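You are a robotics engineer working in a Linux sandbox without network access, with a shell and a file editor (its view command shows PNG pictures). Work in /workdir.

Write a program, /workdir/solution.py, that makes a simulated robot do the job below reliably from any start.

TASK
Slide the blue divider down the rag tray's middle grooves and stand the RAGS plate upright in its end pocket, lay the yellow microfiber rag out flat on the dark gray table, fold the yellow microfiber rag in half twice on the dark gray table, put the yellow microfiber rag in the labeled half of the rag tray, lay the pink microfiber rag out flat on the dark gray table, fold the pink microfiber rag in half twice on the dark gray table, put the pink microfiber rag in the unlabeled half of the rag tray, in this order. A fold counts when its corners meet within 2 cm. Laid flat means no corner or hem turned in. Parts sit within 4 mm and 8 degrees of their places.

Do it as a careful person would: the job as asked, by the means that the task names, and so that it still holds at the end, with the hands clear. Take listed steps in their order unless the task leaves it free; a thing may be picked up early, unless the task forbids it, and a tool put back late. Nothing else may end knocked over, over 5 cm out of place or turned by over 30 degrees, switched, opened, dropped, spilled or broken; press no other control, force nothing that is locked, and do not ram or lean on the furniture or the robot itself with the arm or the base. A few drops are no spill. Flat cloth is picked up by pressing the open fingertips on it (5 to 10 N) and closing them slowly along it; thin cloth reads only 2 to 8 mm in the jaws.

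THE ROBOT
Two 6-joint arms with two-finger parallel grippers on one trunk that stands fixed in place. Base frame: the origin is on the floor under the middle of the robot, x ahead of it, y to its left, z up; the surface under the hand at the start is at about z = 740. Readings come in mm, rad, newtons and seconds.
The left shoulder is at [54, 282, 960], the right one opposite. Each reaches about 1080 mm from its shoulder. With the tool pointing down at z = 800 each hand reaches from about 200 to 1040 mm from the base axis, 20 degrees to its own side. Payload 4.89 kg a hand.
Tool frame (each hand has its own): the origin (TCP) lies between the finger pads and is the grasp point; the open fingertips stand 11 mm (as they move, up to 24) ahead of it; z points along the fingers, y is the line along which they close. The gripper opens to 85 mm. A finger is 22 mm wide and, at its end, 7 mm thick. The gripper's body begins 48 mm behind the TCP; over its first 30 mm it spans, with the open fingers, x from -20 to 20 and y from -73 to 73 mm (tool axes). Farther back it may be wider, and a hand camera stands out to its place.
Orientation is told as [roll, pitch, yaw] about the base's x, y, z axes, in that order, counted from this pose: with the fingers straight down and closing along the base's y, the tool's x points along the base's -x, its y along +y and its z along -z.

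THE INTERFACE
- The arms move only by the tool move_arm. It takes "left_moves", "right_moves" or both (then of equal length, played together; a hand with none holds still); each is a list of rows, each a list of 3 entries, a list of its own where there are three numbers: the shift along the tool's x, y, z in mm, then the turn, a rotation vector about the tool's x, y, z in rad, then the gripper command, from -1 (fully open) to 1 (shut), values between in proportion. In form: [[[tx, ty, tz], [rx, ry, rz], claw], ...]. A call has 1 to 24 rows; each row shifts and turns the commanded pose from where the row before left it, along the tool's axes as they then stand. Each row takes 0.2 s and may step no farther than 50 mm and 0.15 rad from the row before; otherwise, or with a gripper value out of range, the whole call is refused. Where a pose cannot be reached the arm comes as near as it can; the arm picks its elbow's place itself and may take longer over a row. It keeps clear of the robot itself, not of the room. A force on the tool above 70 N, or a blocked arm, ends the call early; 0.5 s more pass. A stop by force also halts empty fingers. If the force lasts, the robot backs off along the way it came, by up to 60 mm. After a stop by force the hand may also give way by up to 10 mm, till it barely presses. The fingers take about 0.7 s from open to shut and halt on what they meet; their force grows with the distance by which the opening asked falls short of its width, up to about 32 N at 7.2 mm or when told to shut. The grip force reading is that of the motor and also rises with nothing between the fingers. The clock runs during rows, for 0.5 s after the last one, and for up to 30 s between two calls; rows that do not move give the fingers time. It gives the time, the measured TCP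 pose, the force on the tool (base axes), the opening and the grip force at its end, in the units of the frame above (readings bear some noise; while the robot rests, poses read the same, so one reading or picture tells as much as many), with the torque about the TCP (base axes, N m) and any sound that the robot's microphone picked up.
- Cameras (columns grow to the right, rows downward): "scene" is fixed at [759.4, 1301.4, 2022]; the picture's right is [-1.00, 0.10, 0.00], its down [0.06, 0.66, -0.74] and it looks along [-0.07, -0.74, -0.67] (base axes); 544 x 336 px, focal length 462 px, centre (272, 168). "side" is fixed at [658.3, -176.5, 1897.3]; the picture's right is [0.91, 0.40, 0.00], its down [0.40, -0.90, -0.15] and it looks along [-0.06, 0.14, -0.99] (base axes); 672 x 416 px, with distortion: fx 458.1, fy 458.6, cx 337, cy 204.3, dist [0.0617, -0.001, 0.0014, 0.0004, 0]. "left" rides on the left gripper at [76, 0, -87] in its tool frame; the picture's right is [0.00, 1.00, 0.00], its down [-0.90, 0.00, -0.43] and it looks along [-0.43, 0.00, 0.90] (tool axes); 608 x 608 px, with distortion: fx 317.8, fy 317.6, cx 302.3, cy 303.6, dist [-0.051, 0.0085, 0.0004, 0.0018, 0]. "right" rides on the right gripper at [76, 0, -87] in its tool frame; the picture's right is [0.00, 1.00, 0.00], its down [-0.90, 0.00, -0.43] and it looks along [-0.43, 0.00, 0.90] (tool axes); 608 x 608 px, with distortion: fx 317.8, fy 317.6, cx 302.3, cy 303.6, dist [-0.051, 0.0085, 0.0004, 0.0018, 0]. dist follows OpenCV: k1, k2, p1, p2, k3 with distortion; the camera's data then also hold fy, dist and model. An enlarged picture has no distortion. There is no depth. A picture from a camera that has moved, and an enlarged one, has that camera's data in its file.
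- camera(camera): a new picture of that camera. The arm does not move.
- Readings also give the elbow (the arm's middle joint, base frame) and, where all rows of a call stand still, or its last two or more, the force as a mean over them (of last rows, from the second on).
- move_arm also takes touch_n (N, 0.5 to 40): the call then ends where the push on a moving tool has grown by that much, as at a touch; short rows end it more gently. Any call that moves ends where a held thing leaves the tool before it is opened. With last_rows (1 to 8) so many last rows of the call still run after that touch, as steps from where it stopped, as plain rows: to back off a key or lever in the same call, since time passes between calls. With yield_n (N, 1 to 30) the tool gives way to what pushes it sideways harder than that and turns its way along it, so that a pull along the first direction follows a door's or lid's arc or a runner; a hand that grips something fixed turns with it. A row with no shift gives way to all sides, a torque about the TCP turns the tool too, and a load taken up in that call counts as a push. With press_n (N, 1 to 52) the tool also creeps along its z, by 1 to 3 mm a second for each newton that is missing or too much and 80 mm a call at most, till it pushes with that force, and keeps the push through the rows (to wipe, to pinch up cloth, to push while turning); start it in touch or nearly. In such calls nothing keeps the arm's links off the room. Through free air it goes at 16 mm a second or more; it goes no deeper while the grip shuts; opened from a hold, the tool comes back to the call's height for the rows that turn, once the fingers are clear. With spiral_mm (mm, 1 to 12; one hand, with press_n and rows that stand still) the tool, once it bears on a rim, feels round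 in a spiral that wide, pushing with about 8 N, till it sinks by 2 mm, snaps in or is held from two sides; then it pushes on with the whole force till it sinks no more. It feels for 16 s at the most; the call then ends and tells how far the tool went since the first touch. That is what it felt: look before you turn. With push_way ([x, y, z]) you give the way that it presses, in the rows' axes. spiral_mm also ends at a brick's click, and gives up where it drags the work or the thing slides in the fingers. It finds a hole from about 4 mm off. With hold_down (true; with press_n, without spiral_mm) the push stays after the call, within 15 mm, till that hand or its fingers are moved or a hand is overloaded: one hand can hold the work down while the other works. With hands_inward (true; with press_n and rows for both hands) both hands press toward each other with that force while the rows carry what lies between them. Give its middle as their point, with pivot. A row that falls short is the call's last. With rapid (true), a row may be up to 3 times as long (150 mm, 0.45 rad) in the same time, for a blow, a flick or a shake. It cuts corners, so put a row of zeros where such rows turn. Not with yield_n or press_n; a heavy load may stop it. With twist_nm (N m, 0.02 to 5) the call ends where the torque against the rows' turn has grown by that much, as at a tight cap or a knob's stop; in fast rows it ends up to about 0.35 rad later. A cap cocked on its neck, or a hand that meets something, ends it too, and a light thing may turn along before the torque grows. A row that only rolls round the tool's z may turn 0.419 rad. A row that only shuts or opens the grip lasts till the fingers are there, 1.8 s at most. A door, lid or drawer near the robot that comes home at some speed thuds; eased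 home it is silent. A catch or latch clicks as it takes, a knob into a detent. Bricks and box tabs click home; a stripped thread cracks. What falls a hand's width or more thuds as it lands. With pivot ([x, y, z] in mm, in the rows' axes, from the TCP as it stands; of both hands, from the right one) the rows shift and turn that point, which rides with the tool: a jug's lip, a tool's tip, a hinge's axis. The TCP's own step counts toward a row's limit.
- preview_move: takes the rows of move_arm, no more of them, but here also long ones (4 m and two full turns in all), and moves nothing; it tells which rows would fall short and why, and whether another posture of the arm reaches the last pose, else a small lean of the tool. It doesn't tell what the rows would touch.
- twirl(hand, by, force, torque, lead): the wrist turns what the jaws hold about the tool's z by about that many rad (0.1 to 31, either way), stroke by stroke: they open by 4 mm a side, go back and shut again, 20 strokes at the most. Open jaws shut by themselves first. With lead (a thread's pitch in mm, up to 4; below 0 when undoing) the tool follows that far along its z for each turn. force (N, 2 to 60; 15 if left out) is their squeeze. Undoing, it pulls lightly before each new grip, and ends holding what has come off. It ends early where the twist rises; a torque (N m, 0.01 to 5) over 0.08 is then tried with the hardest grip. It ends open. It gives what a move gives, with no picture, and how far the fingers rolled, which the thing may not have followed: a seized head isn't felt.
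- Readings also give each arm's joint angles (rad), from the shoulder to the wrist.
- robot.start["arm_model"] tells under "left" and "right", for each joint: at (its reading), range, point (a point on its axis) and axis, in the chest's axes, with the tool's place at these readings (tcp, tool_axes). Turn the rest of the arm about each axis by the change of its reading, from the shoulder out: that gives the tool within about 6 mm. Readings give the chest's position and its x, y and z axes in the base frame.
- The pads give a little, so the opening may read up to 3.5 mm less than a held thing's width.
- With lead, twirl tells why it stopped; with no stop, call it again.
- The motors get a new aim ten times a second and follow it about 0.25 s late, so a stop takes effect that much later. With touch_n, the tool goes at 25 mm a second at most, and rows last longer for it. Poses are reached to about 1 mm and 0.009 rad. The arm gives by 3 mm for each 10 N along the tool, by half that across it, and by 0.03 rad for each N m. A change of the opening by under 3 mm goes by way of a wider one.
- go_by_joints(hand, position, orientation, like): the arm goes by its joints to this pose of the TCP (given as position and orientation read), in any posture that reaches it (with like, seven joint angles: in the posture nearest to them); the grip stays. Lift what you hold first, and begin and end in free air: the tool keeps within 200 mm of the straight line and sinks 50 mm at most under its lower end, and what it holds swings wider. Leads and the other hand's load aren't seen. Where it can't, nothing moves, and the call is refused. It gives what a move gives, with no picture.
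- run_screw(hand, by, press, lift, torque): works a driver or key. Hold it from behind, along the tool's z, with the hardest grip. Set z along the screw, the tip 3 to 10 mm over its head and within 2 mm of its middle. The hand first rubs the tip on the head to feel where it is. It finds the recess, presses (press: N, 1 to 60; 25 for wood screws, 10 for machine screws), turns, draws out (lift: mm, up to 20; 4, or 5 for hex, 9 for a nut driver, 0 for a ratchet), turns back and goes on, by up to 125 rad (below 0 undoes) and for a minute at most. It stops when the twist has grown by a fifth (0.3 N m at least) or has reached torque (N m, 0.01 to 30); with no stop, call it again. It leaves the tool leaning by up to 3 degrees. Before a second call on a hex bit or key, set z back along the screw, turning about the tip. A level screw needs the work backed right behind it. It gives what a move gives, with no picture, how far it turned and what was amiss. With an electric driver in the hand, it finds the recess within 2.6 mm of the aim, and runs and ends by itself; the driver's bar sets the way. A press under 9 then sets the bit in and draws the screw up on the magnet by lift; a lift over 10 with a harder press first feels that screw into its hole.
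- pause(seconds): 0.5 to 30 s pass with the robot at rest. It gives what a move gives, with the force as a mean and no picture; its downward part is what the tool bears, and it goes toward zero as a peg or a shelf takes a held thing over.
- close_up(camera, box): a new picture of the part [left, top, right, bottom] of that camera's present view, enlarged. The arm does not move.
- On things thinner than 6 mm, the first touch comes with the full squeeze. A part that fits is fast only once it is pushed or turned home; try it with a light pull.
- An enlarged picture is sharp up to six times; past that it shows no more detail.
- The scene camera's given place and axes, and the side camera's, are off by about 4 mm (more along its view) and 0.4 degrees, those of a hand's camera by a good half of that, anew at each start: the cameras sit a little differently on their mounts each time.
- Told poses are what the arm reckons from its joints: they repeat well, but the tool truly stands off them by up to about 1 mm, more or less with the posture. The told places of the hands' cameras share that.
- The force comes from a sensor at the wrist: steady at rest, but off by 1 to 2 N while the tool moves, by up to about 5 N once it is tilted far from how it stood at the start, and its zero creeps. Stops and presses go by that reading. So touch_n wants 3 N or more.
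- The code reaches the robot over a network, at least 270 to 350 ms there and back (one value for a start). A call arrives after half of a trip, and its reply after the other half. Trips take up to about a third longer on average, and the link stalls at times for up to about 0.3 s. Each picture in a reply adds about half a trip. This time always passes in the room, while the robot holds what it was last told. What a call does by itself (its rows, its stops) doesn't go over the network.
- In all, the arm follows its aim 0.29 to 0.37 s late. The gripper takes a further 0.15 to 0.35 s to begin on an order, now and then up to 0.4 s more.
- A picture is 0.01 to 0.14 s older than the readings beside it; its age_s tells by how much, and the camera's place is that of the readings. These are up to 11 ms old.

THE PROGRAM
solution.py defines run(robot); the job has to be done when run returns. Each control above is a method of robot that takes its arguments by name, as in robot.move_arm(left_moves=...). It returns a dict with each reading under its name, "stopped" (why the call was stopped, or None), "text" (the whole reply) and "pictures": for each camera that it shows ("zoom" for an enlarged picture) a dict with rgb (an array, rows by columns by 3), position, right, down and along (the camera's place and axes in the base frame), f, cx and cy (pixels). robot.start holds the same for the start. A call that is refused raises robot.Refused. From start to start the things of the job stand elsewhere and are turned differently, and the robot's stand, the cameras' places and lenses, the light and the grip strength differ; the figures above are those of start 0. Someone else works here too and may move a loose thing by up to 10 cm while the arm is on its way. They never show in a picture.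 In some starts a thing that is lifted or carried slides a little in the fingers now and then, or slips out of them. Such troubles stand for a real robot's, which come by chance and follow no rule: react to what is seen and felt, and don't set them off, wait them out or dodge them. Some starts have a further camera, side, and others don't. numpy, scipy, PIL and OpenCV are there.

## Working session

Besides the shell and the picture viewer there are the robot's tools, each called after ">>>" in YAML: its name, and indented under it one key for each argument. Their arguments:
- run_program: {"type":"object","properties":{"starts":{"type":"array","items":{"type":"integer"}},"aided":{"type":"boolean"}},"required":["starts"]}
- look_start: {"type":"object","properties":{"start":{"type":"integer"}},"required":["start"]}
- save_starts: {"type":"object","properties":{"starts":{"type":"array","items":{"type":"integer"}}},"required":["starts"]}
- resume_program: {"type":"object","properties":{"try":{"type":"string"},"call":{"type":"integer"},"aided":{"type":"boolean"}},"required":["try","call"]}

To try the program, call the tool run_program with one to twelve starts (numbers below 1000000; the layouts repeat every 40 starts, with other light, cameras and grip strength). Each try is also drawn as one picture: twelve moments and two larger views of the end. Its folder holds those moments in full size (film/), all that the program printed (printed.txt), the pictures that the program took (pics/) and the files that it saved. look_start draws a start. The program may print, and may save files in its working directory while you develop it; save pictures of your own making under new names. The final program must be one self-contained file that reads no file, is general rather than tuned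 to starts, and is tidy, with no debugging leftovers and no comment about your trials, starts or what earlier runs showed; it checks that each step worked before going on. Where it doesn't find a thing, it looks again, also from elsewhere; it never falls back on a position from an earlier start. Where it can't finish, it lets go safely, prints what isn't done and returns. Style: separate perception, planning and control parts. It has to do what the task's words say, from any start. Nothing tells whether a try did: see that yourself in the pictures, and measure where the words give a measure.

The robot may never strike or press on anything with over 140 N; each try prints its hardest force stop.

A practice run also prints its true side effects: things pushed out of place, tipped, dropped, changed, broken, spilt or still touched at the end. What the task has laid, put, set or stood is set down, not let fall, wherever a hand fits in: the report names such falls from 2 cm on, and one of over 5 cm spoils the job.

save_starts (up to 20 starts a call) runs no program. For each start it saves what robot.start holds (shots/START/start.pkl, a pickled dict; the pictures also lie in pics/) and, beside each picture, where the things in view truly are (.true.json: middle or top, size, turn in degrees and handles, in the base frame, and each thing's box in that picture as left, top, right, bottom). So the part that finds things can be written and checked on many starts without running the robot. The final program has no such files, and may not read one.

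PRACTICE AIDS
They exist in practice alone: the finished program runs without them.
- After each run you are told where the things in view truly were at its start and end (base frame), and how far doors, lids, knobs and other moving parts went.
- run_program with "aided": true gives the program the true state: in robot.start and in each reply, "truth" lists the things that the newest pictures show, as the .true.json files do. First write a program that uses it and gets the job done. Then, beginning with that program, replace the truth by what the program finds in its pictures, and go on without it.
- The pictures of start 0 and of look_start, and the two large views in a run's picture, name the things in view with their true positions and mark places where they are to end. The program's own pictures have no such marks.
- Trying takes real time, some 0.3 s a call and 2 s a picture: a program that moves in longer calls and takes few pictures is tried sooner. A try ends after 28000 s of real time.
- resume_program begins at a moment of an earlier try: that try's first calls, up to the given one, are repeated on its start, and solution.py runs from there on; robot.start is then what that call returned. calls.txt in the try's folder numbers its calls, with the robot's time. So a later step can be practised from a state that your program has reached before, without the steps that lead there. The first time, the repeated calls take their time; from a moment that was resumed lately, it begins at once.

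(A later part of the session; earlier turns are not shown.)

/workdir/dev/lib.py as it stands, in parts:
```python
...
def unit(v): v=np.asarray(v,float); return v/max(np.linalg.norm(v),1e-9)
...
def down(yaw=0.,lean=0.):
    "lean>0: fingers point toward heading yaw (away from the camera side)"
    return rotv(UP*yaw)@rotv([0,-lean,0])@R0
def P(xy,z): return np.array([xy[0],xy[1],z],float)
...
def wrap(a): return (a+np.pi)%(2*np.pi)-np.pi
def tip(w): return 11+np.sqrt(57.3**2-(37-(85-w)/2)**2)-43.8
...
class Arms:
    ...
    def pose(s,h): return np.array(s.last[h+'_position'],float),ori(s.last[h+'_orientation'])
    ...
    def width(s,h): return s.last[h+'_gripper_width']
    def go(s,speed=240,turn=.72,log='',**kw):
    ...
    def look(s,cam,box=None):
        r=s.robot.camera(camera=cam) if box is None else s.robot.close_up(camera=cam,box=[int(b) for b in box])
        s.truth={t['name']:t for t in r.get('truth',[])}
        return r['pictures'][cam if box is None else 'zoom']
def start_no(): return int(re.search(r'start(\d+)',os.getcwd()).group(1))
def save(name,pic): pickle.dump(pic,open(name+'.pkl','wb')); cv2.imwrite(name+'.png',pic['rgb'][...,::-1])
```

View /workdir/v/a.png

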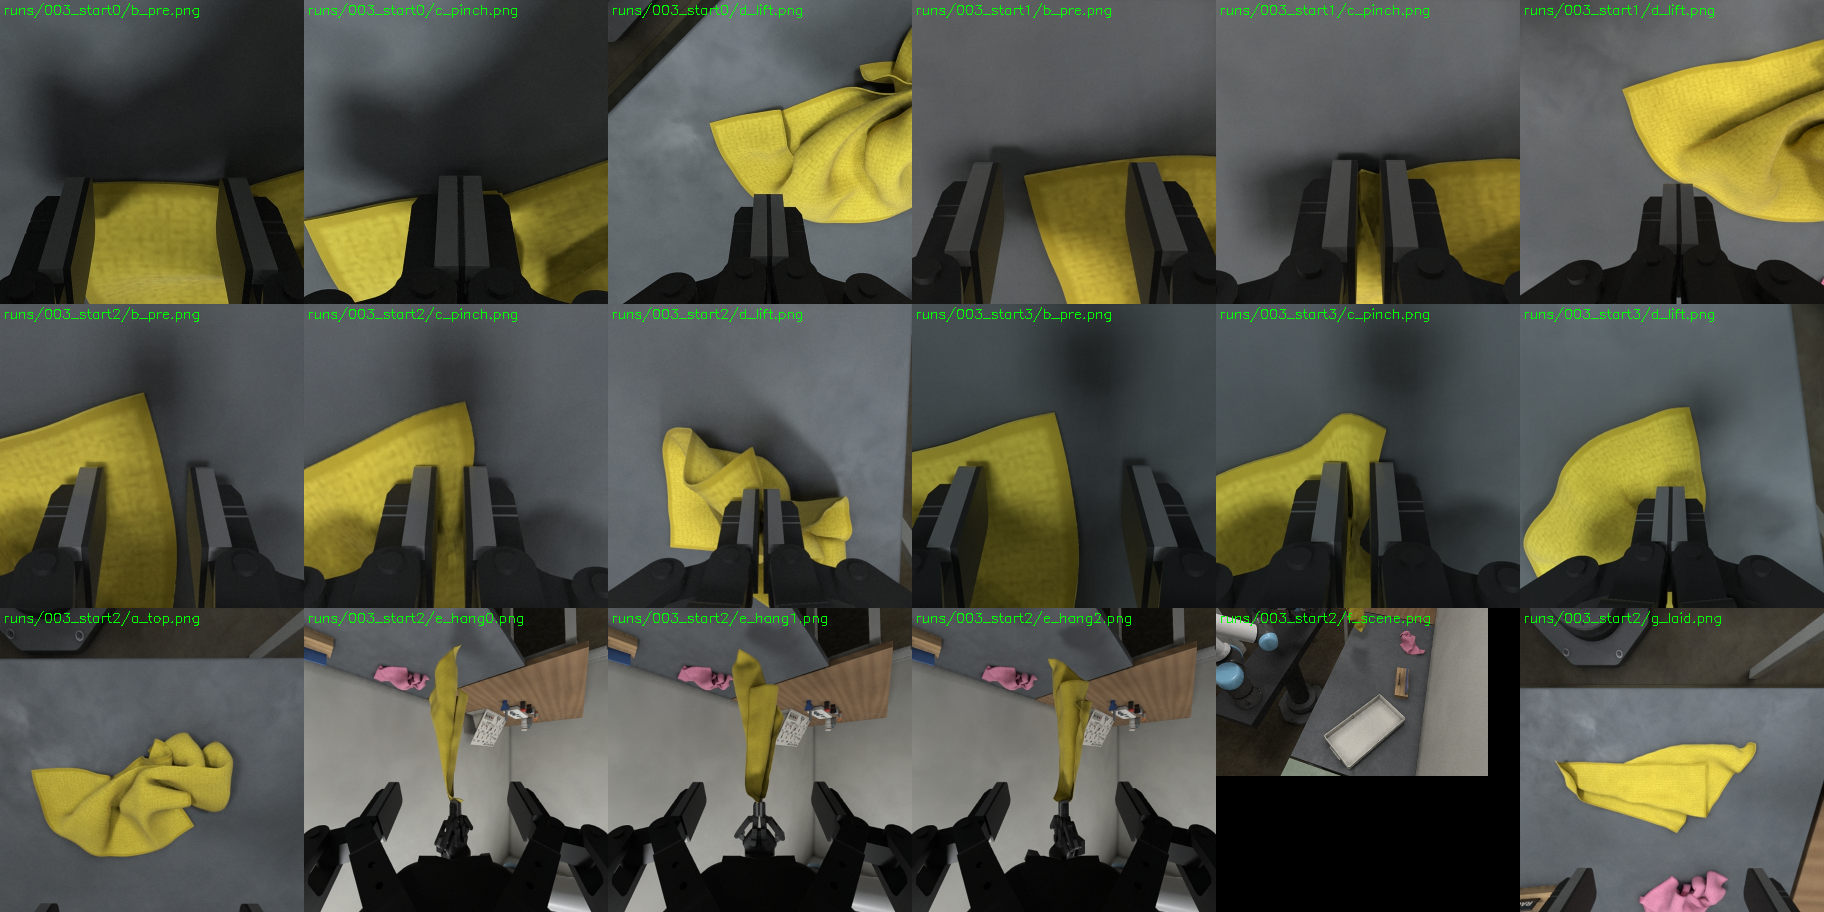

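```bash
cd /workdir/dev; cat >> lib.py <<'E'
import builtins
_log=[None]
def print(*a,**k):
    if '/runs/' not in os.getcwd(): return builtins.print(*a,**k)
    if _log[0] is None: _log[0]=open('log.txt','a')
    builtins.print(*a,file=_log[0],flush=True)
def project(pic,pts):
    d=np.asarray(pts,float)-pic['position']; z=np.maximum(d@pic['along'],1e-3); x=d@pic['right']/z; y=d@pic['down']/z
    if 'dist' in pic:
        k1,k2,p1,p2,k3=pic['dist']; r=np.minimum(x*x+y*y,3); g=1+r*(k1+r*(k2+r*k3))
        x,y=x*g+2*p1*x*y+p2*(r+2*x*x),y*g+p1*(r+2*y*y)+2*p2*x*y
    return np.stack([pic['cx']+pic['f']*x,pic['cy']+pic.get('fy',pic['f'])*y],-1)
class Top:
    "image rows run along -x, columns along -y"
    def __init__(s,pic,c,half,z=742.,res=1.):
        s.c=np.array(c[:2],float); s.res=res; s.n=n=int(2*half/res); s.z=z
        j,i=np.meshgrid(np.arange(n),np.arange(n)); w=s.world(np.stack([j,i],-1))
        uv=project(pic,np.concatenate([w,np.full((n,n,1),z)],-1)).astype(np.float32)
        s.rgb=cv2.remap(pic['rgb'],uv[...,0],uv[...,1],cv2.INTER_LINEAR)
    def world(s,px): return s.c-(np.asarray(px,float)[...,::-1]-s.n/2)*s.res
    def pixel(s,w): return (s.n/2-(np.asarray(w,float)[...,:2]-s.c)/s.res)[...,::-1]
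def colour_mask(rgb,name):
    f=cv2.GaussianBlur(rgb,(0,0),.7).astype(np.float32)+4; r,g,b=f[...,0],f[...,1],f[...,2]
    if name[0]=='y': return (b<.56*g)&(g>.78*r)&(g<1.2*r)&(g>30)
    return (g<.78*r)&(b>1.02*g)&(r>40)
def outline(top,name):
    m=cv2.morphologyEx(colour_mask(top.rgb,name).astype(np.uint8),cv2.MORPH_CLOSE,np.ones((3,3)))
    cs,_=cv2.findContours(m,cv2.RETR_EXTERNAL,cv2.CHAIN_APPROX_NONE)
    return top.world(max(cs,key=cv2.contourArea)[:,0])
def box_of(pic,pts,m=0):
    uv=project(pic,pts); c=(uv.min(0)+uv.max(0))/2; h=(uv.max(0)-uv.min(0)).max()/2+m
    c=np.clip(c,h,608-h); return [*(c-h),*(c+h)]
E
cat > ../solution.py <<'E'
import sys; sys.path.insert(0,'/workdir/dev')
from lib import *
from lib import print
def run(robot):
    A=Arms(robot); n=start_no(); print('T0',time.time())
    T={t['name']:t for t in robot.start['truth']}
    Y='yellow microfiber rag'; y=T[Y]; c=np.array(y['centre']); oc=np.array(y['own_corners'])
    k=np.argmax(np.linalg.norm(oc[:,:2]-c[:2],axis=1)-3*(oc[:,2]-741)); q=oc[k,:2]
    rng=np.random.default_rng(n)
    A.go(left=(P(q,900),down(0),85),right=([450,-300,1000],down(0),85),speed=600,turn=2)
    for t in range(4):
        pic=A.look('left'); y=A.truth[Y]; q=np.array(y['own_corners'][k][:2],float)
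        top=Top(pic,q,100); o=outline(top,'y'); i=np.argmin(np.linalg.norm(o-q,axis=1))
        e=[unit(o[(i+s*35)%len(o)]-o[(i+s*5)%len(o)]) for s in(1,-1)]
        print('corner',y['own_corners'][k],o[i],'angle',np.degrees(np.arccos(e[0]@e[1])))
        j=n*4+t; geo=['edge_on','edge_off','diag_on','diag_off'][(t+n)%4]; w=[40,55,70][n%3]; F=[5,8,11,8][n//3]; rate=[25,25,25,60][n//3]
        if abs(e[0][1])<abs(e[1][1]): e=e[::-1]
        if geo[0]=='e': d=e[0]; o0=q+e[1]*17+d*(10 if geo=='edge_on' else -3)
        else: d=unit(e[0]+e[1]); o0=q+d*(18 if geo=='diag_on' else -2)
        g=o0+d*w/2; yaw=wrap(2*(np.arctan2(d[1],d[0])+np.pi/2))/2
        A.go(left=[(P(g,800),down(yaw),w),(P(g,740+tip(w)+7),)],log='down',turn=1.5,speed=300)
        z=A.p['left']; g2=g+d*(w/2 if t%2 else 3); nr=int(w/rate/.2)
        A.go(left=[(None,None,w,2),(P(g2,z[2]),None,0,nr)],press_n=F,log='pinch')
        w1=A.width('left')
        save(f't{t}_a',A.look('left',[180,200,430,450]))
        r=A.go(left=[(P(g2,790),None,0,3),(P(g2,850),)],log='lift')
        save(f't{t}_b',A.look('left',[180,200,430,450])); cz=A.truth[Y]['own_corners'][k]
        print('RES',n,t,geo,'w',w,'F',F,'rate',rate,'shift',t%2,'w1',w1,'w2',A.width('left'),'corner',np.round(np.array(cz)-A.pose('left')[0]),'HELD' if cz[2]>780 else 'lost')
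        if cz[2]>780: A.go(left=[(P(g2,767),),(P(g-d*10,765),None,w,4),(P(g-d*10,800),)],log='back')
        A.go(left=(P(q,900),down(0),85),speed=600,turn=2)
    print('T1',time.time())
E
```

```text
(no output)
```

>>> run_program:
  starts: [0,1,2,3,4,5,6,7,8,9,10,11]
  aided: true

```text
start 0: the program ran to its end; ended at 54 s after 31 calls; force stops 0; side effects: none; picture: runs/004_start0/film.png
truly, at the start (base frame, mm): rag tray middle [617.0, -273.0, 765.0], turned -9.0 degrees; tray divider middle [838.0, 7.0, 775.0], turned -99.0 degrees; label plate middle [794.0, 13.0, 775.0], turned -99.0 degrees; yellow microfiber rag middle [556.0, 321.0, 761.0], its own corners [[596.0, 382.0, 741.0], [510.0, 313.0, 748.0], [464.0, 215.0, 741.0], [642.0, 342.0, 744.0]], 31% lying open; dark gray table top [700.0, -5.0, 740.0], turned -90.0 degrees; labeled half of the rag tray top [602.0, -363.0, 743.0], turned -9.0 degrees; pink microfiber rag middle [807.0, 263.0, 764.0], its own corners [[825.0, 380.0, 741.0], [810.0, 277.0, 741.0], [911.0, 203.0, 761.0], [759.0, 257.0, 741.0]], 27% lying open; unlabeled half of the rag tray top [634.0, -174.0, 743.0], turned -9.0 degrees; divider holder middle [816.0, 10.0, 754.0], turned -99.0 degrees
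truly, at the end (base frame, mm): rag tray middle [617.0, -273.0, 765.0], turned -9.0 degrees; tray divider middle [838.0, 7.0, 775.0], turned -99.0 degrees; label plate middle [794.0, 13.0, 775.0], turned -99.0 degrees; yellow microfiber rag middle [540.0, 311.0, 755.0], its own corners [[595.0, 372.0, 741.0], [477.0, 324.0, 754.0], [438.0, 188.0, 741.0], [653.0, 313.0, 743.0]], 37% lying open; dark gray table top [700.0, -5.0, 740.0], turned -90.0 degrees; labeled half of the rag tray top [602.0, -363.0, 743.0], turned -9.0 degrees; pink microfiber rag middle [807.0, 263.0, 764.0], its own corners [[825.0, 380.0, 741.0], [810.0, 277.0, 741.0], [911.0, 203.0, 761.0], [759.0, 257.0, 741.0]], 27% lying open; unlabeled half of the rag tray top [634.0, -174.0, 743.0], turned -9.0 degrees; divider holder middle [816.0, 10.0, 754.0], turned -99.0 degrees

start 1: the program ran to its end; ended at 66 s after 33 calls; force stops 0; side effects: none; picture: runs/004_start1/film.png
truly, at the start (base frame, mm): rag tray middle [753.0, -412.0, 765.0], turned -83.0 degrees; tray divider middle [877.0, -129.0, 775.0], turned -71.0 degrees; label plate middle [836.0, -143.0, 775.0], turned -71.0 degrees; yellow microfiber rag middle [533.0, 157.0, 759.0], its own corners [[533.0, 233.0, 741.0], [498.0, 135.0, 743.0], [546.0, 9.0, 741.0], [589.0, 225.0, 743.0]], 30% lying open; dark gray table top [700.0, -105.0, 740.0], turned -90.0 degrees; labeled half of the rag tray top [662.0, -423.0, 743.0], turned -83.0 degrees; pink microfiber rag middle [757.0, 266.0, 761.0], its own corners [[822.0, 342.0, 741.0], [768.0, 272.0, 741.0], [840.0, 173.0, 741.0], [665.0, 192.0, 745.0]], 26% lying open; unlabeled half of the rag tray top [853.0, -400.0, 743.0], turned -83.0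 degrees
truly, at the end (base frame, mm): rag tray middle [753.0, -412.0, 765.0], turned -83.0 degrees; tray divider middle [877.0, -129.0, 775.0], turned -71.0 degrees; label plate middle [836.0, -143.0, 775.0], turned -71.0 degrees; yellow microfiber rag middle [534.0, 120.0, 753.0], its own corners [[526.0, 224.0, 741.0], [488.0, 136.0, 741.0], [560.0, -27.0, 741.0], [642.0, 196.0, 743.0]], 38% lying open; dark gray table top [700.0, -105.0, 740.0], turned -90.0 degrees; labeled half of the rag tray top [662.0, -423.0, 743.0], turned -83.0 degrees; pink microfiber rag middle [757.0, 266.0, 761.0], its own corners [[822.0, 342.0, 741.0], [768.0, 272.0, 741.0], [840.0, 173.0, 741.0], [665.0, 192.0, 745.0]], 26% lying open; unlabeled half of the rag tray top [853.0, -400.0, 743.0], turned -83.0 degrees; divider holder middle [857.0, -136.0, 754.0], turned -71.0 degrees

start 2: the program ran to its end; ended at 62 s after 33 calls; force stops 0; side effects: none; picture: runs/004_start2/film.png
truly, at the start (base frame, mm): rag tray middle [715.0, -385.0, 765.0], turned -33.0 degrees; tray divider middle [869.0, -21.0, 775.0], turned -83.0 degrees; label plate middle [825.0, -26.0, 775.0], turned -83.0 degrees; yellow microfiber rag middle [539.0, 327.0, 760.0], its own corners [[536.0, 416.0, 741.0], [493.0, 324.0, 741.0], [516.0, 176.0, 741.0], [589.0, 387.0, 742.0]], 30% lying open; dark gray table top [700.0, -5.0, 740.0], turned -90.0 degrees; labeled half of the rag tray top [665.0, -462.0, 743.0], turned -33.0 degrees; pink microfiber rag middle [835.0, 343.0, 762.0], its own corners [[784.0, 451.0, 741.0], [821.0, 342.0, 741.0], [956.0, 310.0, 745.0], [775.0, 317.0, 741.0]], 24% lying open; unlabeled half of the rag tray top [769.0, -300.0, 743.0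], turned -33.0 degrees
truly, at the end (base frame, mm): rag tray middle [715.0, -385.0, 765.0], turned -33.0 degrees; tray divider middle [869.0, -21.0, 775.0], turned -83.0 degrees; label plate middle [825.0, -26.0, 775.0], turned -83.0 degrees; yellow microfiber rag middle [542.0, 298.0, 757.0], its own corners [[525.0, 409.0, 748.0], [485.0, 305.0, 741.0], [563.0, 188.0, 741.0], [647.0, 340.0, 742.0]], 34% lying open; dark gray table top [700.0, -5.0, 740.0], turned -90.0 degrees; labeled half of the rag tray top [665.0, -462.0, 743.0], turned -33.0 degrees; pink microfiber rag middle [835.0, 343.0, 762.0], its own corners [[784.0, 451.0, 741.0], [821.0, 342.0, 741.0], [956.0, 310.0, 745.0], [775.0, 317.0, 741.0]], 24% lying open; unlabeled half of the rag tray top [769.0, -300.0, 743.0], turned -33.0 degrees; divider holder middle [847.0, -24.0, 754.0], turned -83.0 degrees

start 3: the program ran to its end; ended at 58 s after 33 calls; force stops 0; side effects: none; picture: runs/004_start3/film.png
truly, at the start (base frame, mm): rag tray middle [766.0, -413.0, 765.0], turned 83.0 degrees; tray divider middle [908.0, -7.0, 775.0], turned -86.0 degrees; label plate middle [864.0, -10.0, 775.0], turned -86.0 degrees; yellow microfiber rag middle [617.0, 240.0, 758.0], its own corners [[654.0, 318.0, 741.0], [562.0, 261.0, 741.0], [574.0, 95.0, 741.0], [688.0, 288.0, 741.0]], 31% lying open; dark gray table top [800.0, -55.0, 740.0], turned -90.0 degrees; labeled half of the rag tray top [856.0, -424.0, 743.0], turned 83.0 degrees; pink microfiber rag middle [847.0, 234.0, 764.0], its own corners [[825.0, 339.0, 741.0], [861.0, 236.0, 741.0], [950.0, 196.0, 741.0], [761.0, 220.0, 741.0]], 23% lying open; unlabeled half of the rag tray top [666.0, -400.0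, 743.0], turned 83.0 degrees; divider holder middle [886.0, -8.0, 754.0], turned -86.0 degrees
truly, at the end (base frame, mm): rag tray middle [766.0, -413.0, 765.0], turned 83.0 degrees; tray divider middle [908.0, -7.0, 775.0], turned -86.0 degrees; label plate middle [864.0, -10.0, 775.0], turned -86.0 degrees; yellow microfiber rag middle [612.0, 190.0, 754.0], its own corners [[659.0, 306.0, 741.0], [561.0, 238.0, 741.0], [566.0, 62.0, 748.0], [740.0, 193.0, 741.0]], 37% lying open; dark gray table top [800.0, -55.0, 740.0], turned -90.0 degrees; labeled half of the rag tray top [856.0, -424.0, 743.0], turned 83.0 degrees; pink microfiber rag middle [847.0, 234.0, 764.0], its own corners [[825.0, 339.0, 741.0], [861.0, 236.0, 741.0], [950.0, 196.0, 741.0], [761.0, 220.0, 741.0]], 23% lying open; unlabeled half of the rag tray top [666.0, -400.0, 743.0], turned 83.0 degrees; divider holder middle [886.0, -8.0, 754.0], turned -86.0 degrees

start 4: the program ran to its end; ended at 65 s after 33 calls; force stops 0; side effects: none; picture: runs/004_start4/film.png
truly, at the start (base frame, mm): rag tray middle [746.0, -334.0, 765.0], turned 108.0 degrees; tray divider middle [850.0, -38.0, 775.0], turned -55.0 degrees; label plate middle [814.0, -63.0, 775.0], turned -55.0 degrees; yellow microfiber rag middle [589.0, 303.0, 757.0], its own corners [[563.0, 397.0, 741.0], [544.0, 294.0, 741.0], [637.0, 156.0, 741.0], [626.0, 370.0, 743.0]], 33% lying open; dark gray table top [750.0, -5.0, 740.0], turned -90.0 degrees; labeled half of the rag tray top [833.0, -306.0, 743.0], turned 108.0 degrees; pink microfiber rag middle [841.0, 272.0, 763.0], its own corners [[866.0, 374.0, 741.0], [850.0, 279.0, 741.0], [960.0, 200.0, 741.0], [782.0, 244.0, 741.0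]], 29% lying open; unlabeled half of the rag tray top [651.0, -366.0, 743.0], turned 108.0 degrees; divider holder middle [832.0, -50.0, 754.0], turned -55.0 degrees
truly, at the end (base frame, mm): rag tray middle [746.0, -334.0, 765.0], turned 108.0 degrees; tray divider middle [850.0, -38.0, 775.0], turned -55.0 degrees; label plate middle [814.0, -63.0, 775.0], turned -55.0 degrees; yellow microfiber rag middle [600.0, 251.0, 753.0], its own corners [[571.0, 393.0, 749.0], [559.0, 275.0, 741.0], [635.0, 109.0, 743.0], [700.0, 317.0, 743.0]], 40% lying open; dark gray table top [750.0, -5.0, 740.0], turned -90.0 degrees; labeled half of the rag tray top [833.0, -306.0, 743.0], turned 108.0 degrees; pink microfiber rag middle [841.0, 272.0, 763.0], its own corners [[866.0, 374.0, 741.0], [850.0, 279.0, 741.0], [960.0, 200.0, 741.0], [782.0, 244.0, 741.0]], 29% lying open; unlabeled half of the rag tray top [651.0, -366.0, 743.0], turned 108.0 degrees; divider holder middle [832.0, -50.0, 754.0], turned -55.0 degrees

start 5: the program ran to its end; ended at 69 s after 33 calls; force stops 0; side effects: none; picture: runs/004_start5/film.png
truly, at the start (base frame, mm): rag tray middle [577.0, -434.0, 765.0], turned -10.0 degrees; tray divider middle [821.0, -219.0, 775.0], turned -91.0 degrees; label plate middle [777.0, -218.0, 775.0], turned -91.0 degrees; yellow microfiber rag middle [505.0, 171.0, 756.0], its own corners [[546.0, 241.0, 741.0], [463.0, 176.0, 763.0], [439.0, 50.0, 743.0], [585.0, 208.0, 742.0]], 29% lying open; dark gray table top [700.0, -155.0, 740.0], turned -90.0 degrees; labeled half of the rag tray top [562.0, -524.0, 743.0], turned -10.0 degrees; pink microfiber rag middle [788.0, 116.0, 763.0], its own corners [[846.0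, 201.0, 741.0], [790.0, 142.0, 741.0], [868.0, 11.0, 754.0], [722.0, 134.0, 741.0]], 30% lying open; unlabeled half of the rag tray top [594.0, -335.0, 743.0], turned -10.0 degrees; divider holder middle [799.0, -219.0, 754.0], turned -91.0 degrees
truly, at the end (base frame, mm): rag tray middle [577.0, -434.0, 765.0], turned -10.0 degrees; tray divider middle [821.0, -219.0, 775.0], turned -91.0 degrees; label plate middle [777.0, -218.0, 775.0], turned -91.0 degrees; yellow microfiber rag middle [473.0, 112.0, 753.0], its own corners [[554.0, 181.0, 746.0], [387.0, 171.0, 740.0], [464.0, -8.0, 741.0], [567.0, 66.0, 742.0]], 31% lying open; dark gray table top [700.0, -155.0, 740.0], turned -90.0 degrees; labeled half of the rag tray top [562.0, -524.0, 743.0], turned -10.0 degrees; pink microfiber rag middle [788.0, 116.0, 763.0], its own corners [[846.0, 201.0, 741.0], [790.0, 142.0, 741.0], [868.0, 11.0, 754.0], [722.0, 134.0, 741.0]], 30% lying open; unlabeled half of the rag tray top [594.0, -335.0, 743.0], turned -10.0 degrees; divider holder middle [799.0, -219.0, 754.0], turned -91.0 degrees

start 6: the program ran to its end; ended at 59 s after 33 calls; force stops 0; side effects: none; picture: runs/004_start6/film.png
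truly, at the start (base frame, mm): rag tray middle [792.0, -442.0, 765.0], turned -18.0 degrees; tray divider middle [850.0, -96.0, 775.0], turned -122.0 degrees; label plate middle [813.0, -73.0, 775.0], turned -122.0 degrees; yellow microfiber rag middle [725.0, 274.0, 767.0], its own corners [[769.0, 344.0, 741.0], [685.0, 264.0, 746.0], [668.0, 153.0, 741.0], [768.0, 310.0, 741.0]], 26% lying open; dark gray table top [850.0, -55.0, 740.0], turned -90.0 degrees; labeled half of the rag tray top [764.0, -529.0, 743.0], turned -18.0 degrees; pink microfiber rag middle [923.0, 236.0, 764.0], its own corners [[948.0, 333.0, 741.0], [936.0, 232.0, 741.0], [1002.0, 152.0, 741.0], [837.0, 180.0, 743.0]], 23% lying open; unlabeled half of the rag tray top [822.0, -346.0, 743.0], turned -18.0 degrees; divider holder middle [832.0, -84.0, 754.0], turned -122.0 degrees
truly, at the end (base frame, mm): rag tray middle [792.0, -442.0, 765.0], turned -18.0 degrees; tray divider middle [850.0, -96.0, 775.0], turned -122.0 degrees; label plate middle [813.0, -73.0, 775.0], turned -122.0 degrees; yellow microfiber rag middle [708.0, 238.0, 755.0], its own corners [[768.0, 322.0, 741.0], [642.0, 278.0, 772.0], [637.0, 101.0, 741.0], [818.0, 260.0, 741.0]], 38% lying open; dark gray table top [850.0, -55.0, 740.0], turned -90.0 degrees; labeled half of the rag tray top [764.0, -529.0, 743.0], turned -18.0 degrees; pink microfiber rag middle [923.0, 236.0, 764.0], its own corners [[948.0, 333.0, 741.0], [936.0, 232.0, 741.0], [1002.0, 152.0, 741.0], [837.0, 180.0, 743.0]], 23% lying open; unlabeled half of the rag tray top [822.0, -346.0, 743.0], turned -18.0 degrees; divider holder middle [832.0, -84.0, 754.0], turned -122.0 degrees

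start 7: the program ran to its end; ended at 60 s after 33 calls; force stops 0; side effects: none; picture: runs/004_start7/film.png
truly, at the start (base frame, mm): rag tray middle [670.0, -326.0, 765.0], turned -56.0 degrees; tray divider middle [763.0, -8.0, 775.0], turned -95.0 degrees; label plate middle [720.0, -4.0, 775.0], turned -95.0 degrees; yellow microfiber rag middle [534.0, 355.0, 759.0], its own corners [[542.0, 440.0, 741.0], [491.0, 356.0, 741.0], [503.0, 211.0, 741.0], [614.0, 416.0, 743.0]], 32% lying open; dark gray table top [650.0, 45.0, 740.0], turned -90.0 degrees; labeled half of the rag tray top [594.0, -377.0, 743.0], turned -56.0 degrees; pink microfiber rag middle [739.0, 392.0, 760.0], its own corners [[748.0, 521.0, 741.0], [730.0, 417.0, 741.0], [839.0, 326.0, 767.0], [669.0, 376.0, 741.0]], 28% lying open; unlabeled half of the rag tray top [753.0, -270.0, 743.0], turned -56.0 degrees; divider holder middle [741.0, -6.0, 754.0], turned -95.0 degrees
truly, at the end (base frame, mm): rag tray middle [670.0, -326.0, 765.0], turned -56.0 degrees; tray divider middle [763.0, -8.0, 775.0], turned -95.0 degrees; label plate middle [720.0, -4.0, 775.0], turned -95.0 degrees; yellow microfiber rag middle [525.0, 291.0, 756.0], its own corners [[558.0, 423.0, 751.0], [496.0, 336.0, 741.0], [505.0, 239.0, 741.0], [630.0, 282.0, 742.0]], 31% lying open; dark gray table top [650.0, 45.0, 740.0], turned -90.0 degrees; labeled half of the rag tray top [594.0, -377.0, 743.0], turned -56.0 degrees; pink microfiber rag middle [739.0, 392.0, 760.0], its own corners [[748.0, 521.0, 741.0], [730.0, 417.0, 741.0], [839.0, 326.0, 767.0], [669.0, 376.0, 741.0]], 28% lying open; unlabeled half of the rag tray top [753.0, -270.0, 743.0], turned -56.0 degrees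; divider holder middle [741.0, -6.0, 754.0], turned -95.0 degrees

start 8: the program ran to its end; ended at 70 s after 33 calls; force stops 0; side effects: none; picture: runs/004_start8/film.png
truly, at the start (base frame, mm): rag tray middle [769.0, -401.0, 765.0], turned -98.0 degrees; tray divider middle [829.0, -33.0, 775.0], turned -110.0 degrees; label plate middle [787.0, -18.0, 775.0], turned -110.0 degrees; yellow microfiber rag middle [686.0, 245.0, 761.0], its own corners [[711.0, 330.0, 741.0], [652.0, 240.0, 747.0], [613.0, 119.0, 741.0], [762.0, 282.0, 742.0]], 30% lying open; dark gray table top [800.0, -55.0, 740.0], turned -90.0 degrees; labeled half of the rag tray top [679.0, -389.0, 743.0], turned -98.0 degrees; pink microfiber rag middle [926.0, 251.0, 761.0], its own corners [[928.0, 360.0, 741.0], [925.0, 275.0, 741.0], [1038.0, 178.0, 741.0], [832.0, 189.0, 743.0]], 28% lying open; unlabeled half of the rag tray top [869.0, -415.0, 743.0], turned -98.0 degrees
truly, at the end (base frame, mm): rag tray middle [769.0, -401.0, 765.0], turned -98.0 degrees; tray divider middle [829.0, -33.0, 775.0], turned -110.0 degrees; label plate middle [787.0, -18.0, 775.0], turned -110.0 degrees; yellow microfiber rag middle [679.0, 213.0, 758.0], its own corners [[730.0, 334.0, 747.0], [632.0, 246.0, 741.0], [691.0, 156.0, 741.0], [736.0, 208.0, 742.0]], 23% lying open; dark gray table top [800.0, -55.0, 740.0], turned -90.0 degrees; labeled half of the rag tray top [679.0, -389.0, 743.0], turned -98.0 degrees; pink microfiber rag middle [926.0, 251.0, 761.0], its own corners [[928.0, 360.0, 741.0], [925.0, 275.0, 741.0], [1038.0, 178.0, 741.0], [832.0, 189.0, 743.0]], 28% lying open; unlabeled half of the rag tray top [869.0, -415.0, 743.0],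 turned -98.0 degrees; divider holder middle [808.0, -25.0, 754.0], turned -110.0 degrees

start 9: the program ran to its end; ended at 52 s after 33 calls; force stops 0; side effects: none; picture: runs/004_start9/film.png
truly, at the start (base frame, mm): rag tray middle [669.0, -468.0, 765.0], turned -10.0 degrees; tray divider middle [738.0, -119.0, 775.0], turned -75.0 degrees; label plate middle [695.0, -131.0, 775.0], turned -75.0 degrees; yellow microfiber rag middle [529.0, 298.0, 756.0], its own corners [[520.0, 374.0, 741.0], [487.0, 282.0, 741.0], [580.0, 147.0, 741.0], [563.0, 379.0, 742.0]], 33% lying open; dark gray table top [650.0, -55.0, 740.0], turned -90.0 degrees; labeled half of the rag tray top [654.0, -558.0, 743.0], turned -10.0 degrees; pink microfiber rag middle [746.0, 198.0, 762.0], its own corners [[785.0, 298.0, 741.0], [743.0, 197.0, 741.0], [828.0, 130.0, 741.0], [640.0, 183.0, 743.0]], 26% lying open; unlabeled half of the rag tray top [685.0, -369.0, 743.0], turned -10.0 degrees; divider holder middle [717.0, -125.0, 754.0], turned -75.0 degrees
truly, at the end (base frame, mm): rag tray middle [669.0, -468.0, 765.0], turned -10.0 degrees; tray divider middle [738.0, -119.0, 775.0], turned -75.0 degrees; label plate middle [695.0, -131.0, 775.0], turned -75.0 degrees; yellow microfiber rag middle [542.0, 269.0, 753.0], its own corners [[527.0, 370.0, 741.0], [488.0, 275.0, 741.0], [576.0, 101.0, 742.0], [640.0, 344.0, 742.0]], 42% lying open; dark gray table top [650.0, -55.0, 740.0], turned -90.0 degrees; labeled half of the rag tray top [654.0, -558.0, 743.0], turned -10.0 degrees; pink microfiber rag middle [746.0, 198.0, 762.0], its own corners [[785.0, 298.0, 741.0], [743.0, 197.0, 741.0], [828.0, 130.0, 741.0], [641.0, 185.0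, 743.0]], 26% lying open; unlabeled half of the rag tray top [685.0, -369.0, 743.0], turned -10.0 degrees; divider holder middle [717.0, -125.0, 754.0], turned -75.0 degrees

start 10: the program ran to its end; ended at 65 s after 33 calls; force stops 0; side effects: none; picture: runs/004_start10/film.png
truly, at the start (base frame, mm): rag tray middle [723.0, -376.0, 765.0], turned 5.0 degrees; tray divider middle [957.0, -251.0, 775.0], turned -114.0 degrees; label plate middle [917.0, -233.0, 775.0], turned -114.0 degrees; yellow microfiber rag middle [704.0, 215.0, 760.0], its own corners [[717.0, 301.0, 741.0], [674.0, 205.0, 741.0], [678.0, 98.0, 754.0], [763.0, 289.0, 741.0]], 29% lying open; dark gray table top [850.0, -105.0, 740.0], turned -90.0 degrees; labeled half of the rag tray top [731.0, -467.0, 743.0], turned 5.0 degrees; pink microfiber rag middle [927.0, 273.0, 761.0], its own corners [[877.0, 375.0, 741.0], [915.0, 268.0, 741.0], [1039.0, 235.0, 741.0], [862.0, 240.0, 741.0]], 25% lying open; unlabeled half of the rag tray top [714.0, -276.0, 743.0], turned 5.0 degrees; divider holder middle [937.0, -242.0, 754.0], turned -114.0 degrees
truly, at the end (base frame, mm): rag tray middle [723.0, -376.0, 765.0], turned 5.0 degrees; tray divider middle [957.0, -251.0, 775.0], turned -114.0 degrees; label plate middle [917.0, -233.0, 775.0], turned -114.0 degrees; yellow microfiber rag middle [707.0, 226.0, 755.0], its own corners [[711.0, 273.0, 741.0], [674.0, 205.0, 741.0], [698.0, 94.0, 748.0], [765.0, 291.0, 747.0]], 31% lying open; dark gray table top [850.0, -105.0, 740.0], turned -90.0 degrees; labeled half of the rag tray top [731.0, -467.0, 743.0], turned 5.0 degrees; pink microfiber rag middle [927.0, 273.0, 761.0], its own corners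 [[877.0, 375.0, 741.0], [915.0, 268.0, 741.0], [1039.0, 235.0, 741.0], [862.0, 240.0, 741.0]], 25% lying open; unlabeled half of the rag tray top [714.0, -276.0, 743.0], turned 5.0 degrees

start 11: the program ran to its end; ended at 69 s after 33 calls; force stops 0; side effects: none; picture: runs/004_start11/film.png
truly, at the start (base frame, mm): rag tray middle [617.0, -420.0, 765.0], turned 71.0 degrees; tray divider middle [739.0, -38.0, 775.0], turned -89.0 degrees; label plate middle [695.0, -38.0, 775.0], turned -89.0 degrees; yellow microfiber rag middle [460.0, 293.0, 761.0], its own corners [[497.0, 359.0, 741.0], [416.0, 307.0, 741.0], [405.0, 154.0, 741.0], [534.0, 340.0, 741.0]], 29% lying open; dark gray table top [650.0, -55.0, 740.0], turned -90.0 degrees; labeled half of the rag tray top [703.0, -449.0, 743.0], turned 71.0 degrees; pink microfiber rag middle [716.0, 227.0, 764.0], its own corners [[681.0, 354.0, 741.0], [710.0, 241.0, 741.0], [831.0, 200.0, 741.0], [670.0, 201.0, 741.0]], 24% lying open; unlabeled half of the rag tray top [522.0, -387.0, 743.0], turned 71.0 degrees
truly, at the end (base frame, mm): rag tray middle [617.0, -420.0, 765.0], turned 71.0 degrees; tray divider middle [739.0, -38.0, 775.0], turned -89.0 degrees; label plate middle [695.0, -38.0, 775.0], turned -89.0 degrees; yellow microfiber rag middle [461.0, 218.0, 755.0], its own corners [[508.0, 354.0, 748.0], [390.0, 286.0, 741.0], [385.0, 163.0, 741.0], [481.0, 178.0, 741.0]], 31% lying open; dark gray table top [650.0, -55.0, 740.0], turned -90.0 degrees; labeled half of the rag tray top [703.0, -449.0, 743.0], turned 71.0 degrees; pink microfiber rag middle [716.0, 227.0, 764.0], its own corners [[681.0, 354.0, 741.0], [710.0, 241.0, 741.0], [831.0,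 200.0, 741.0], [670.0, 201.0, 741.0]], 24% lying open; unlabeled half of the rag tray top [522.0, -387.0, 743.0], turned 71.0 degrees; divider holder middle [717.0, -38.0, 754.0], turned -89.0 degrees
```

```bash
cd /workdir; grep -H "^T[01]" runs/004*/log.txt | sort -k2 | awk '{printf "%s %s %d\n",substr($1,6,12),substr($1,length($1)-1),$2%10000}' | paste - - - -; cat runs/004*/log.txt | grep RES | sort -k4,4 -k6,6n -k8,8n; cat runs/004*/log.txt | grep "pinch" | awk '{print $2,$4,$6}' | paste - - - - - - - -
```

```text
004_start1/l T0 6719	004_start9/l T0 6719	004_start7/l T0 6719	004_start10/ T0 6720
004_start3/l T0 6721	004_start4/l T0 6723	004_start2/l T0 6763	004_start0/l T0 6765
004_start8/l T0 6766	004_start11/ T0 6768	004_start6/l T0 6772	004_start5/l T0 6775
004_start9/l T1 6877	004_start0/l T1 6899	004_start3/l T1 6904	004_start10/ T1 6922
004_start7/l T1 6930	004_start4/l T1 6936	004_start1/l T1 6938	004_start6/l T1 6941
004_start2/l T1 6956	004_start11/ T1 6981	004_start5/l T1 6987	004_start8/l T1 7010
RES 0 3 diag_off w 40 F 5 rate 25 shift 1 w1 0.8 w2 0.8 corner [-21. -11. -42.] HELD
RES 3 0 diag_off w 40 F 8 rate 25 shift 0 w1 1.6 w2 1.6 corner [ -0.  -0. -25.] HELD
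RES 9 2 diag_off w 40 F 8 rate 60 shift 0 w1 1.9 w2 1.9 corner [-14. -25. -27.] HELD
RES 6 1 diag_off w 40 F 11 rate 25 shift 1 w1 8.4 w2 7.9 corner [ -4.   0. -22.] HELD
RES 1 2 diag_off w 55 F 5 rate 25 shift 0 w1 3.6 w2 3.1 corner [ 10. -11. -24.] HELD
RES 10 1 diag_off w 55 F 8 rate 60 shift 1 w1 3.5 w2 3.5 corner [ -0.   2. -24.] HELD
RES 4 3 diag_off w 55 F 8 rate 25 shift 1 w1 3.5 w2 3.2 corner [  8.  -4. -27.] HELD
RES 7 0 diag_off w 55 F 11 rate 25 shift 0 w1 1.9 w2 1.9 corner [  4.  -4. -12.] HELD
RES 2 1 diag_off w 70 F 5 rate 25 shift 1 w1 4.0 w2 4.0 corner [  0.  -1. -30.] HELD
RES 11 0 diag_off w 70 F 8 rate 60 shift 0 w1 4.4 w2 3.5 corner [  2.  -5. -26.] HELD
RES 5 2 diag_off w 70 F 8 rate 25 shift 0 w1 5.5 w2 3.2 corner [ -0.  -1. -26.] HELD
RES 8 3 diag_off w 70 F 11 rate 25 shift 1 w1 7.4 w2 4.3 corner [  8.  -5. -38.] HELD
RES 0 2 diag_on w 40 F 5 rate 25 shift 0 w1 1.9 w2 1.9 corner [-29.   0. -31.] HELD
RES 3 3 diag_on w 40 F 8 rate 25 shift 1 w1 6.0 w2 3.6 corner [-29.  -6. -20.] HELD
RES 9 1 diag_on w 40 F 8 rate 60 shift 1 w1 4.6 w2 4.2 corner [-10. -24. -44.] HELD
RES 6 0 diag_on w 40 F 11 rate 25 shift 0 w1 6.5 w2 2.4 corner [ -3.  -8. -28.] HELD
RES 1 1 diag_on w 55 F 5 rate 25 shift 1 w1 4.5 w2 4.5 corner [-17.  -8. -29.] HELD
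RES 10 0 diag_on w 55 F 8 rate 60 shift 0 w1 4.3 w2 2.9 corner [  6.   8. -44.] HELD
RES 4 2 diag_on w 55 F 8 rate 25 shift 0 w1 3.8 w2 3.2 corner [-31. -30. -40.] HELD
RES 7 3 diag_on w 55 F 11 rate 25 shift 1 w1 6.5 w2 5.6 corner [ 15. -17. -65.] HELD
RES 2 0 diag_on w 70 F 5 rate 25 shift 0 w1 2.9 w2 2.9 corner [-28.  -9. -49.] HELD
RES 11 3 diag_on w 70 F 8 rate 60 shift 1 w1 4.0 w2 3.5 corner [-24.  -6. -42.] HELD
RES 5 1 diag_on w 70 F 8 rate 25 shift 1 w1 4.0 w2 4.0 corner [-18.  -9. -52.] HELD
RES 8 2 diag_on w 70 F 11 rate 25 shift 0 w1 5.1 w2 5.1 corner [-13. -46. -57.] HELD
RES 0 1 edge_off w 40 F 5 rate 25 shift 1 w1 1.6 w2 0.0 corner [ -32.  -16. -109.] lost
RES 3 2 edge_off w 40 F 8 rate 25 shift 0 w1 3.6 w2 3.2 corner [-12.   3. -27.] HELD
RES 9 0 edge_off w 40 F 8 rate 60 shift 0 w1 3.0 w2 2.7 corner [-12. -10. -25.] HELD
RES 6 3 edge_off w 40 F 11 rate 25 shift 1 w1 6.8 w2 2.4 corner [-16.   2. -24.] HELD
RES 1 0 edge_off w 55 F 5 rate 25 shift 0 w1 3.1 w2 3.1 corner [ -9. -10. -26.] HELD
RES 10 3 edge_off w 55 F 8 rate 60 shift 1 w1 4.9 w2 4.9 corner [  3.   4. -13.] HELD
RES 4 1 edge_off w 55 F 8 rate 25 shift 1 w1 4.8 w2 3.2 corner [-13.  -5. -19.] HELD
RES 7 2 edge_off w 55 F 11 rate 25 shift 0 w1 6.8 w2 4.3 corner [-17.   2. -16.] HELD
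RES 2 3 edge_off w 70 F 5 rate 25 shift 1 w1 4.8 w2 4.3 corner [ -8.  -6. -14.] HELD
RES 11 2 edge_off w 70 F 8 rate 60 shift 0 w1 3.5 w2 3.3 corner [-14.  10. -25.] HELD
RES 5 0 edge_off w 70 F 8 rate 25 shift 0 w1 3.2 w2 3.2 corner [ -1. -16. -29.] HELD
RES 8 1 edge_off w 70 F 11 rate 25 shift 1 w1 4.7 w2 4.7 corner [-12. -11. -36.] HELD
RES 0 0 edge_on w 40 F 5 rate 25 shift 0 w1 0.0 w2 0.0 corner [ -40.  -36. -109.] lost
RES 3 1 edge_on w 40 F 8 rate 25 shift 1 w1 3.6 w2 2.8 corner [-30.   3. -24.] HELD
RES 9 3 edge_on w 40 F 8 rate 60 shift 1 w1 6.5 w2 2.3 corner [ -5. -28. -29.] HELD
RES 6 2 edge_on w 40 F 11 rate 25 shift 0 w1 2.4 w2 2.4 corner [-21.  -7. -37.] HELD
RES 1 3 edge_on w 55 F 5 rate 25 shift 1 w1 3.6 w2 3.6 corner [ -8. -28. -44.] HELD
RES 10 2 edge_on w 55 F 8 rate 60 shift 0 w1 6.4 w2 3.2 corner [  5.   7. -25.] HELD
RES 4 0 edge_on w 55 F 8 rate 25 shift 0 w1 3.5 w2 2.6 corner [ -5. -19. -40.] HELD
RES 7 1 edge_on w 55 F 11 rate 25 shift 1 w1 5.6 w2 2.8 corner [-26.  -6. -34.] HELD
RES 2 2 edge_on w 70 F 5 rate 25 shift 0 w1 2.9 w2 2.9 corner [ -4.   2. -38.] HELD
RES 11 1 edge_on w 70 F 8 rate 60 shift 1 w1 5.5 w2 4.0 corner [-22.   8. -30.] HELD
RES 5 3 edge_on w 70 F 8 rate 25 shift 1 w1 9.1 w2 8.7 corner [-24.  -6. -36.] HELD
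RES 8 0 edge_on w 70 F 11 rate 25 shift 0 w1 7.4 w2 2.3 corner [-18.  -3. -55.] HELD
+5.8 15] n=10	+3.1 8] n=10	+4.8 15] n=10	+3.1 9] n=10	+10.6 31] n=13	+3.5 14] n=13	+10.6 38] n=13	+3.6 15] n=13
+8.7 28] n=6	+3.7 11] n=6	+9.5 34] n=6	+3.8 10] n=6	+9.5 27] n=7	+3.7 13] n=7	+8.6 30] n=7	+4.5 16] n=7
+5.7 19] n=15	+4.0 15] n=15	+7.8 28] n=15	+4.1 14] n=15	+5.0 13] n=10	+3.0 11] n=10	+8.9 33] n=10	+3.0 11] n=10
+10.6 34] n=13	+3.6 11] n=13	+8.9 38] n=13	+3.6 12] n=13	+7.1 24] n=15	+4.6 17] n=15	+12.3 41] n=15	+3.9 11] n=15
+8.1 25] n=10	+3.7 10] n=10	+4.4 11] n=10	+3.8 11] n=10	+5.9 15] n=13	+3.4 14] n=13	+10.3 46] n=13	+3.5 14] n=13
+11.5 41] n=15	+4.0 17] n=15	+11.4 43] n=15	+4.0 17] n=15	+2.8 7] n=5	+2.6 11] n=5	+2.0 6] n=5	+3.5 14] n=5
```

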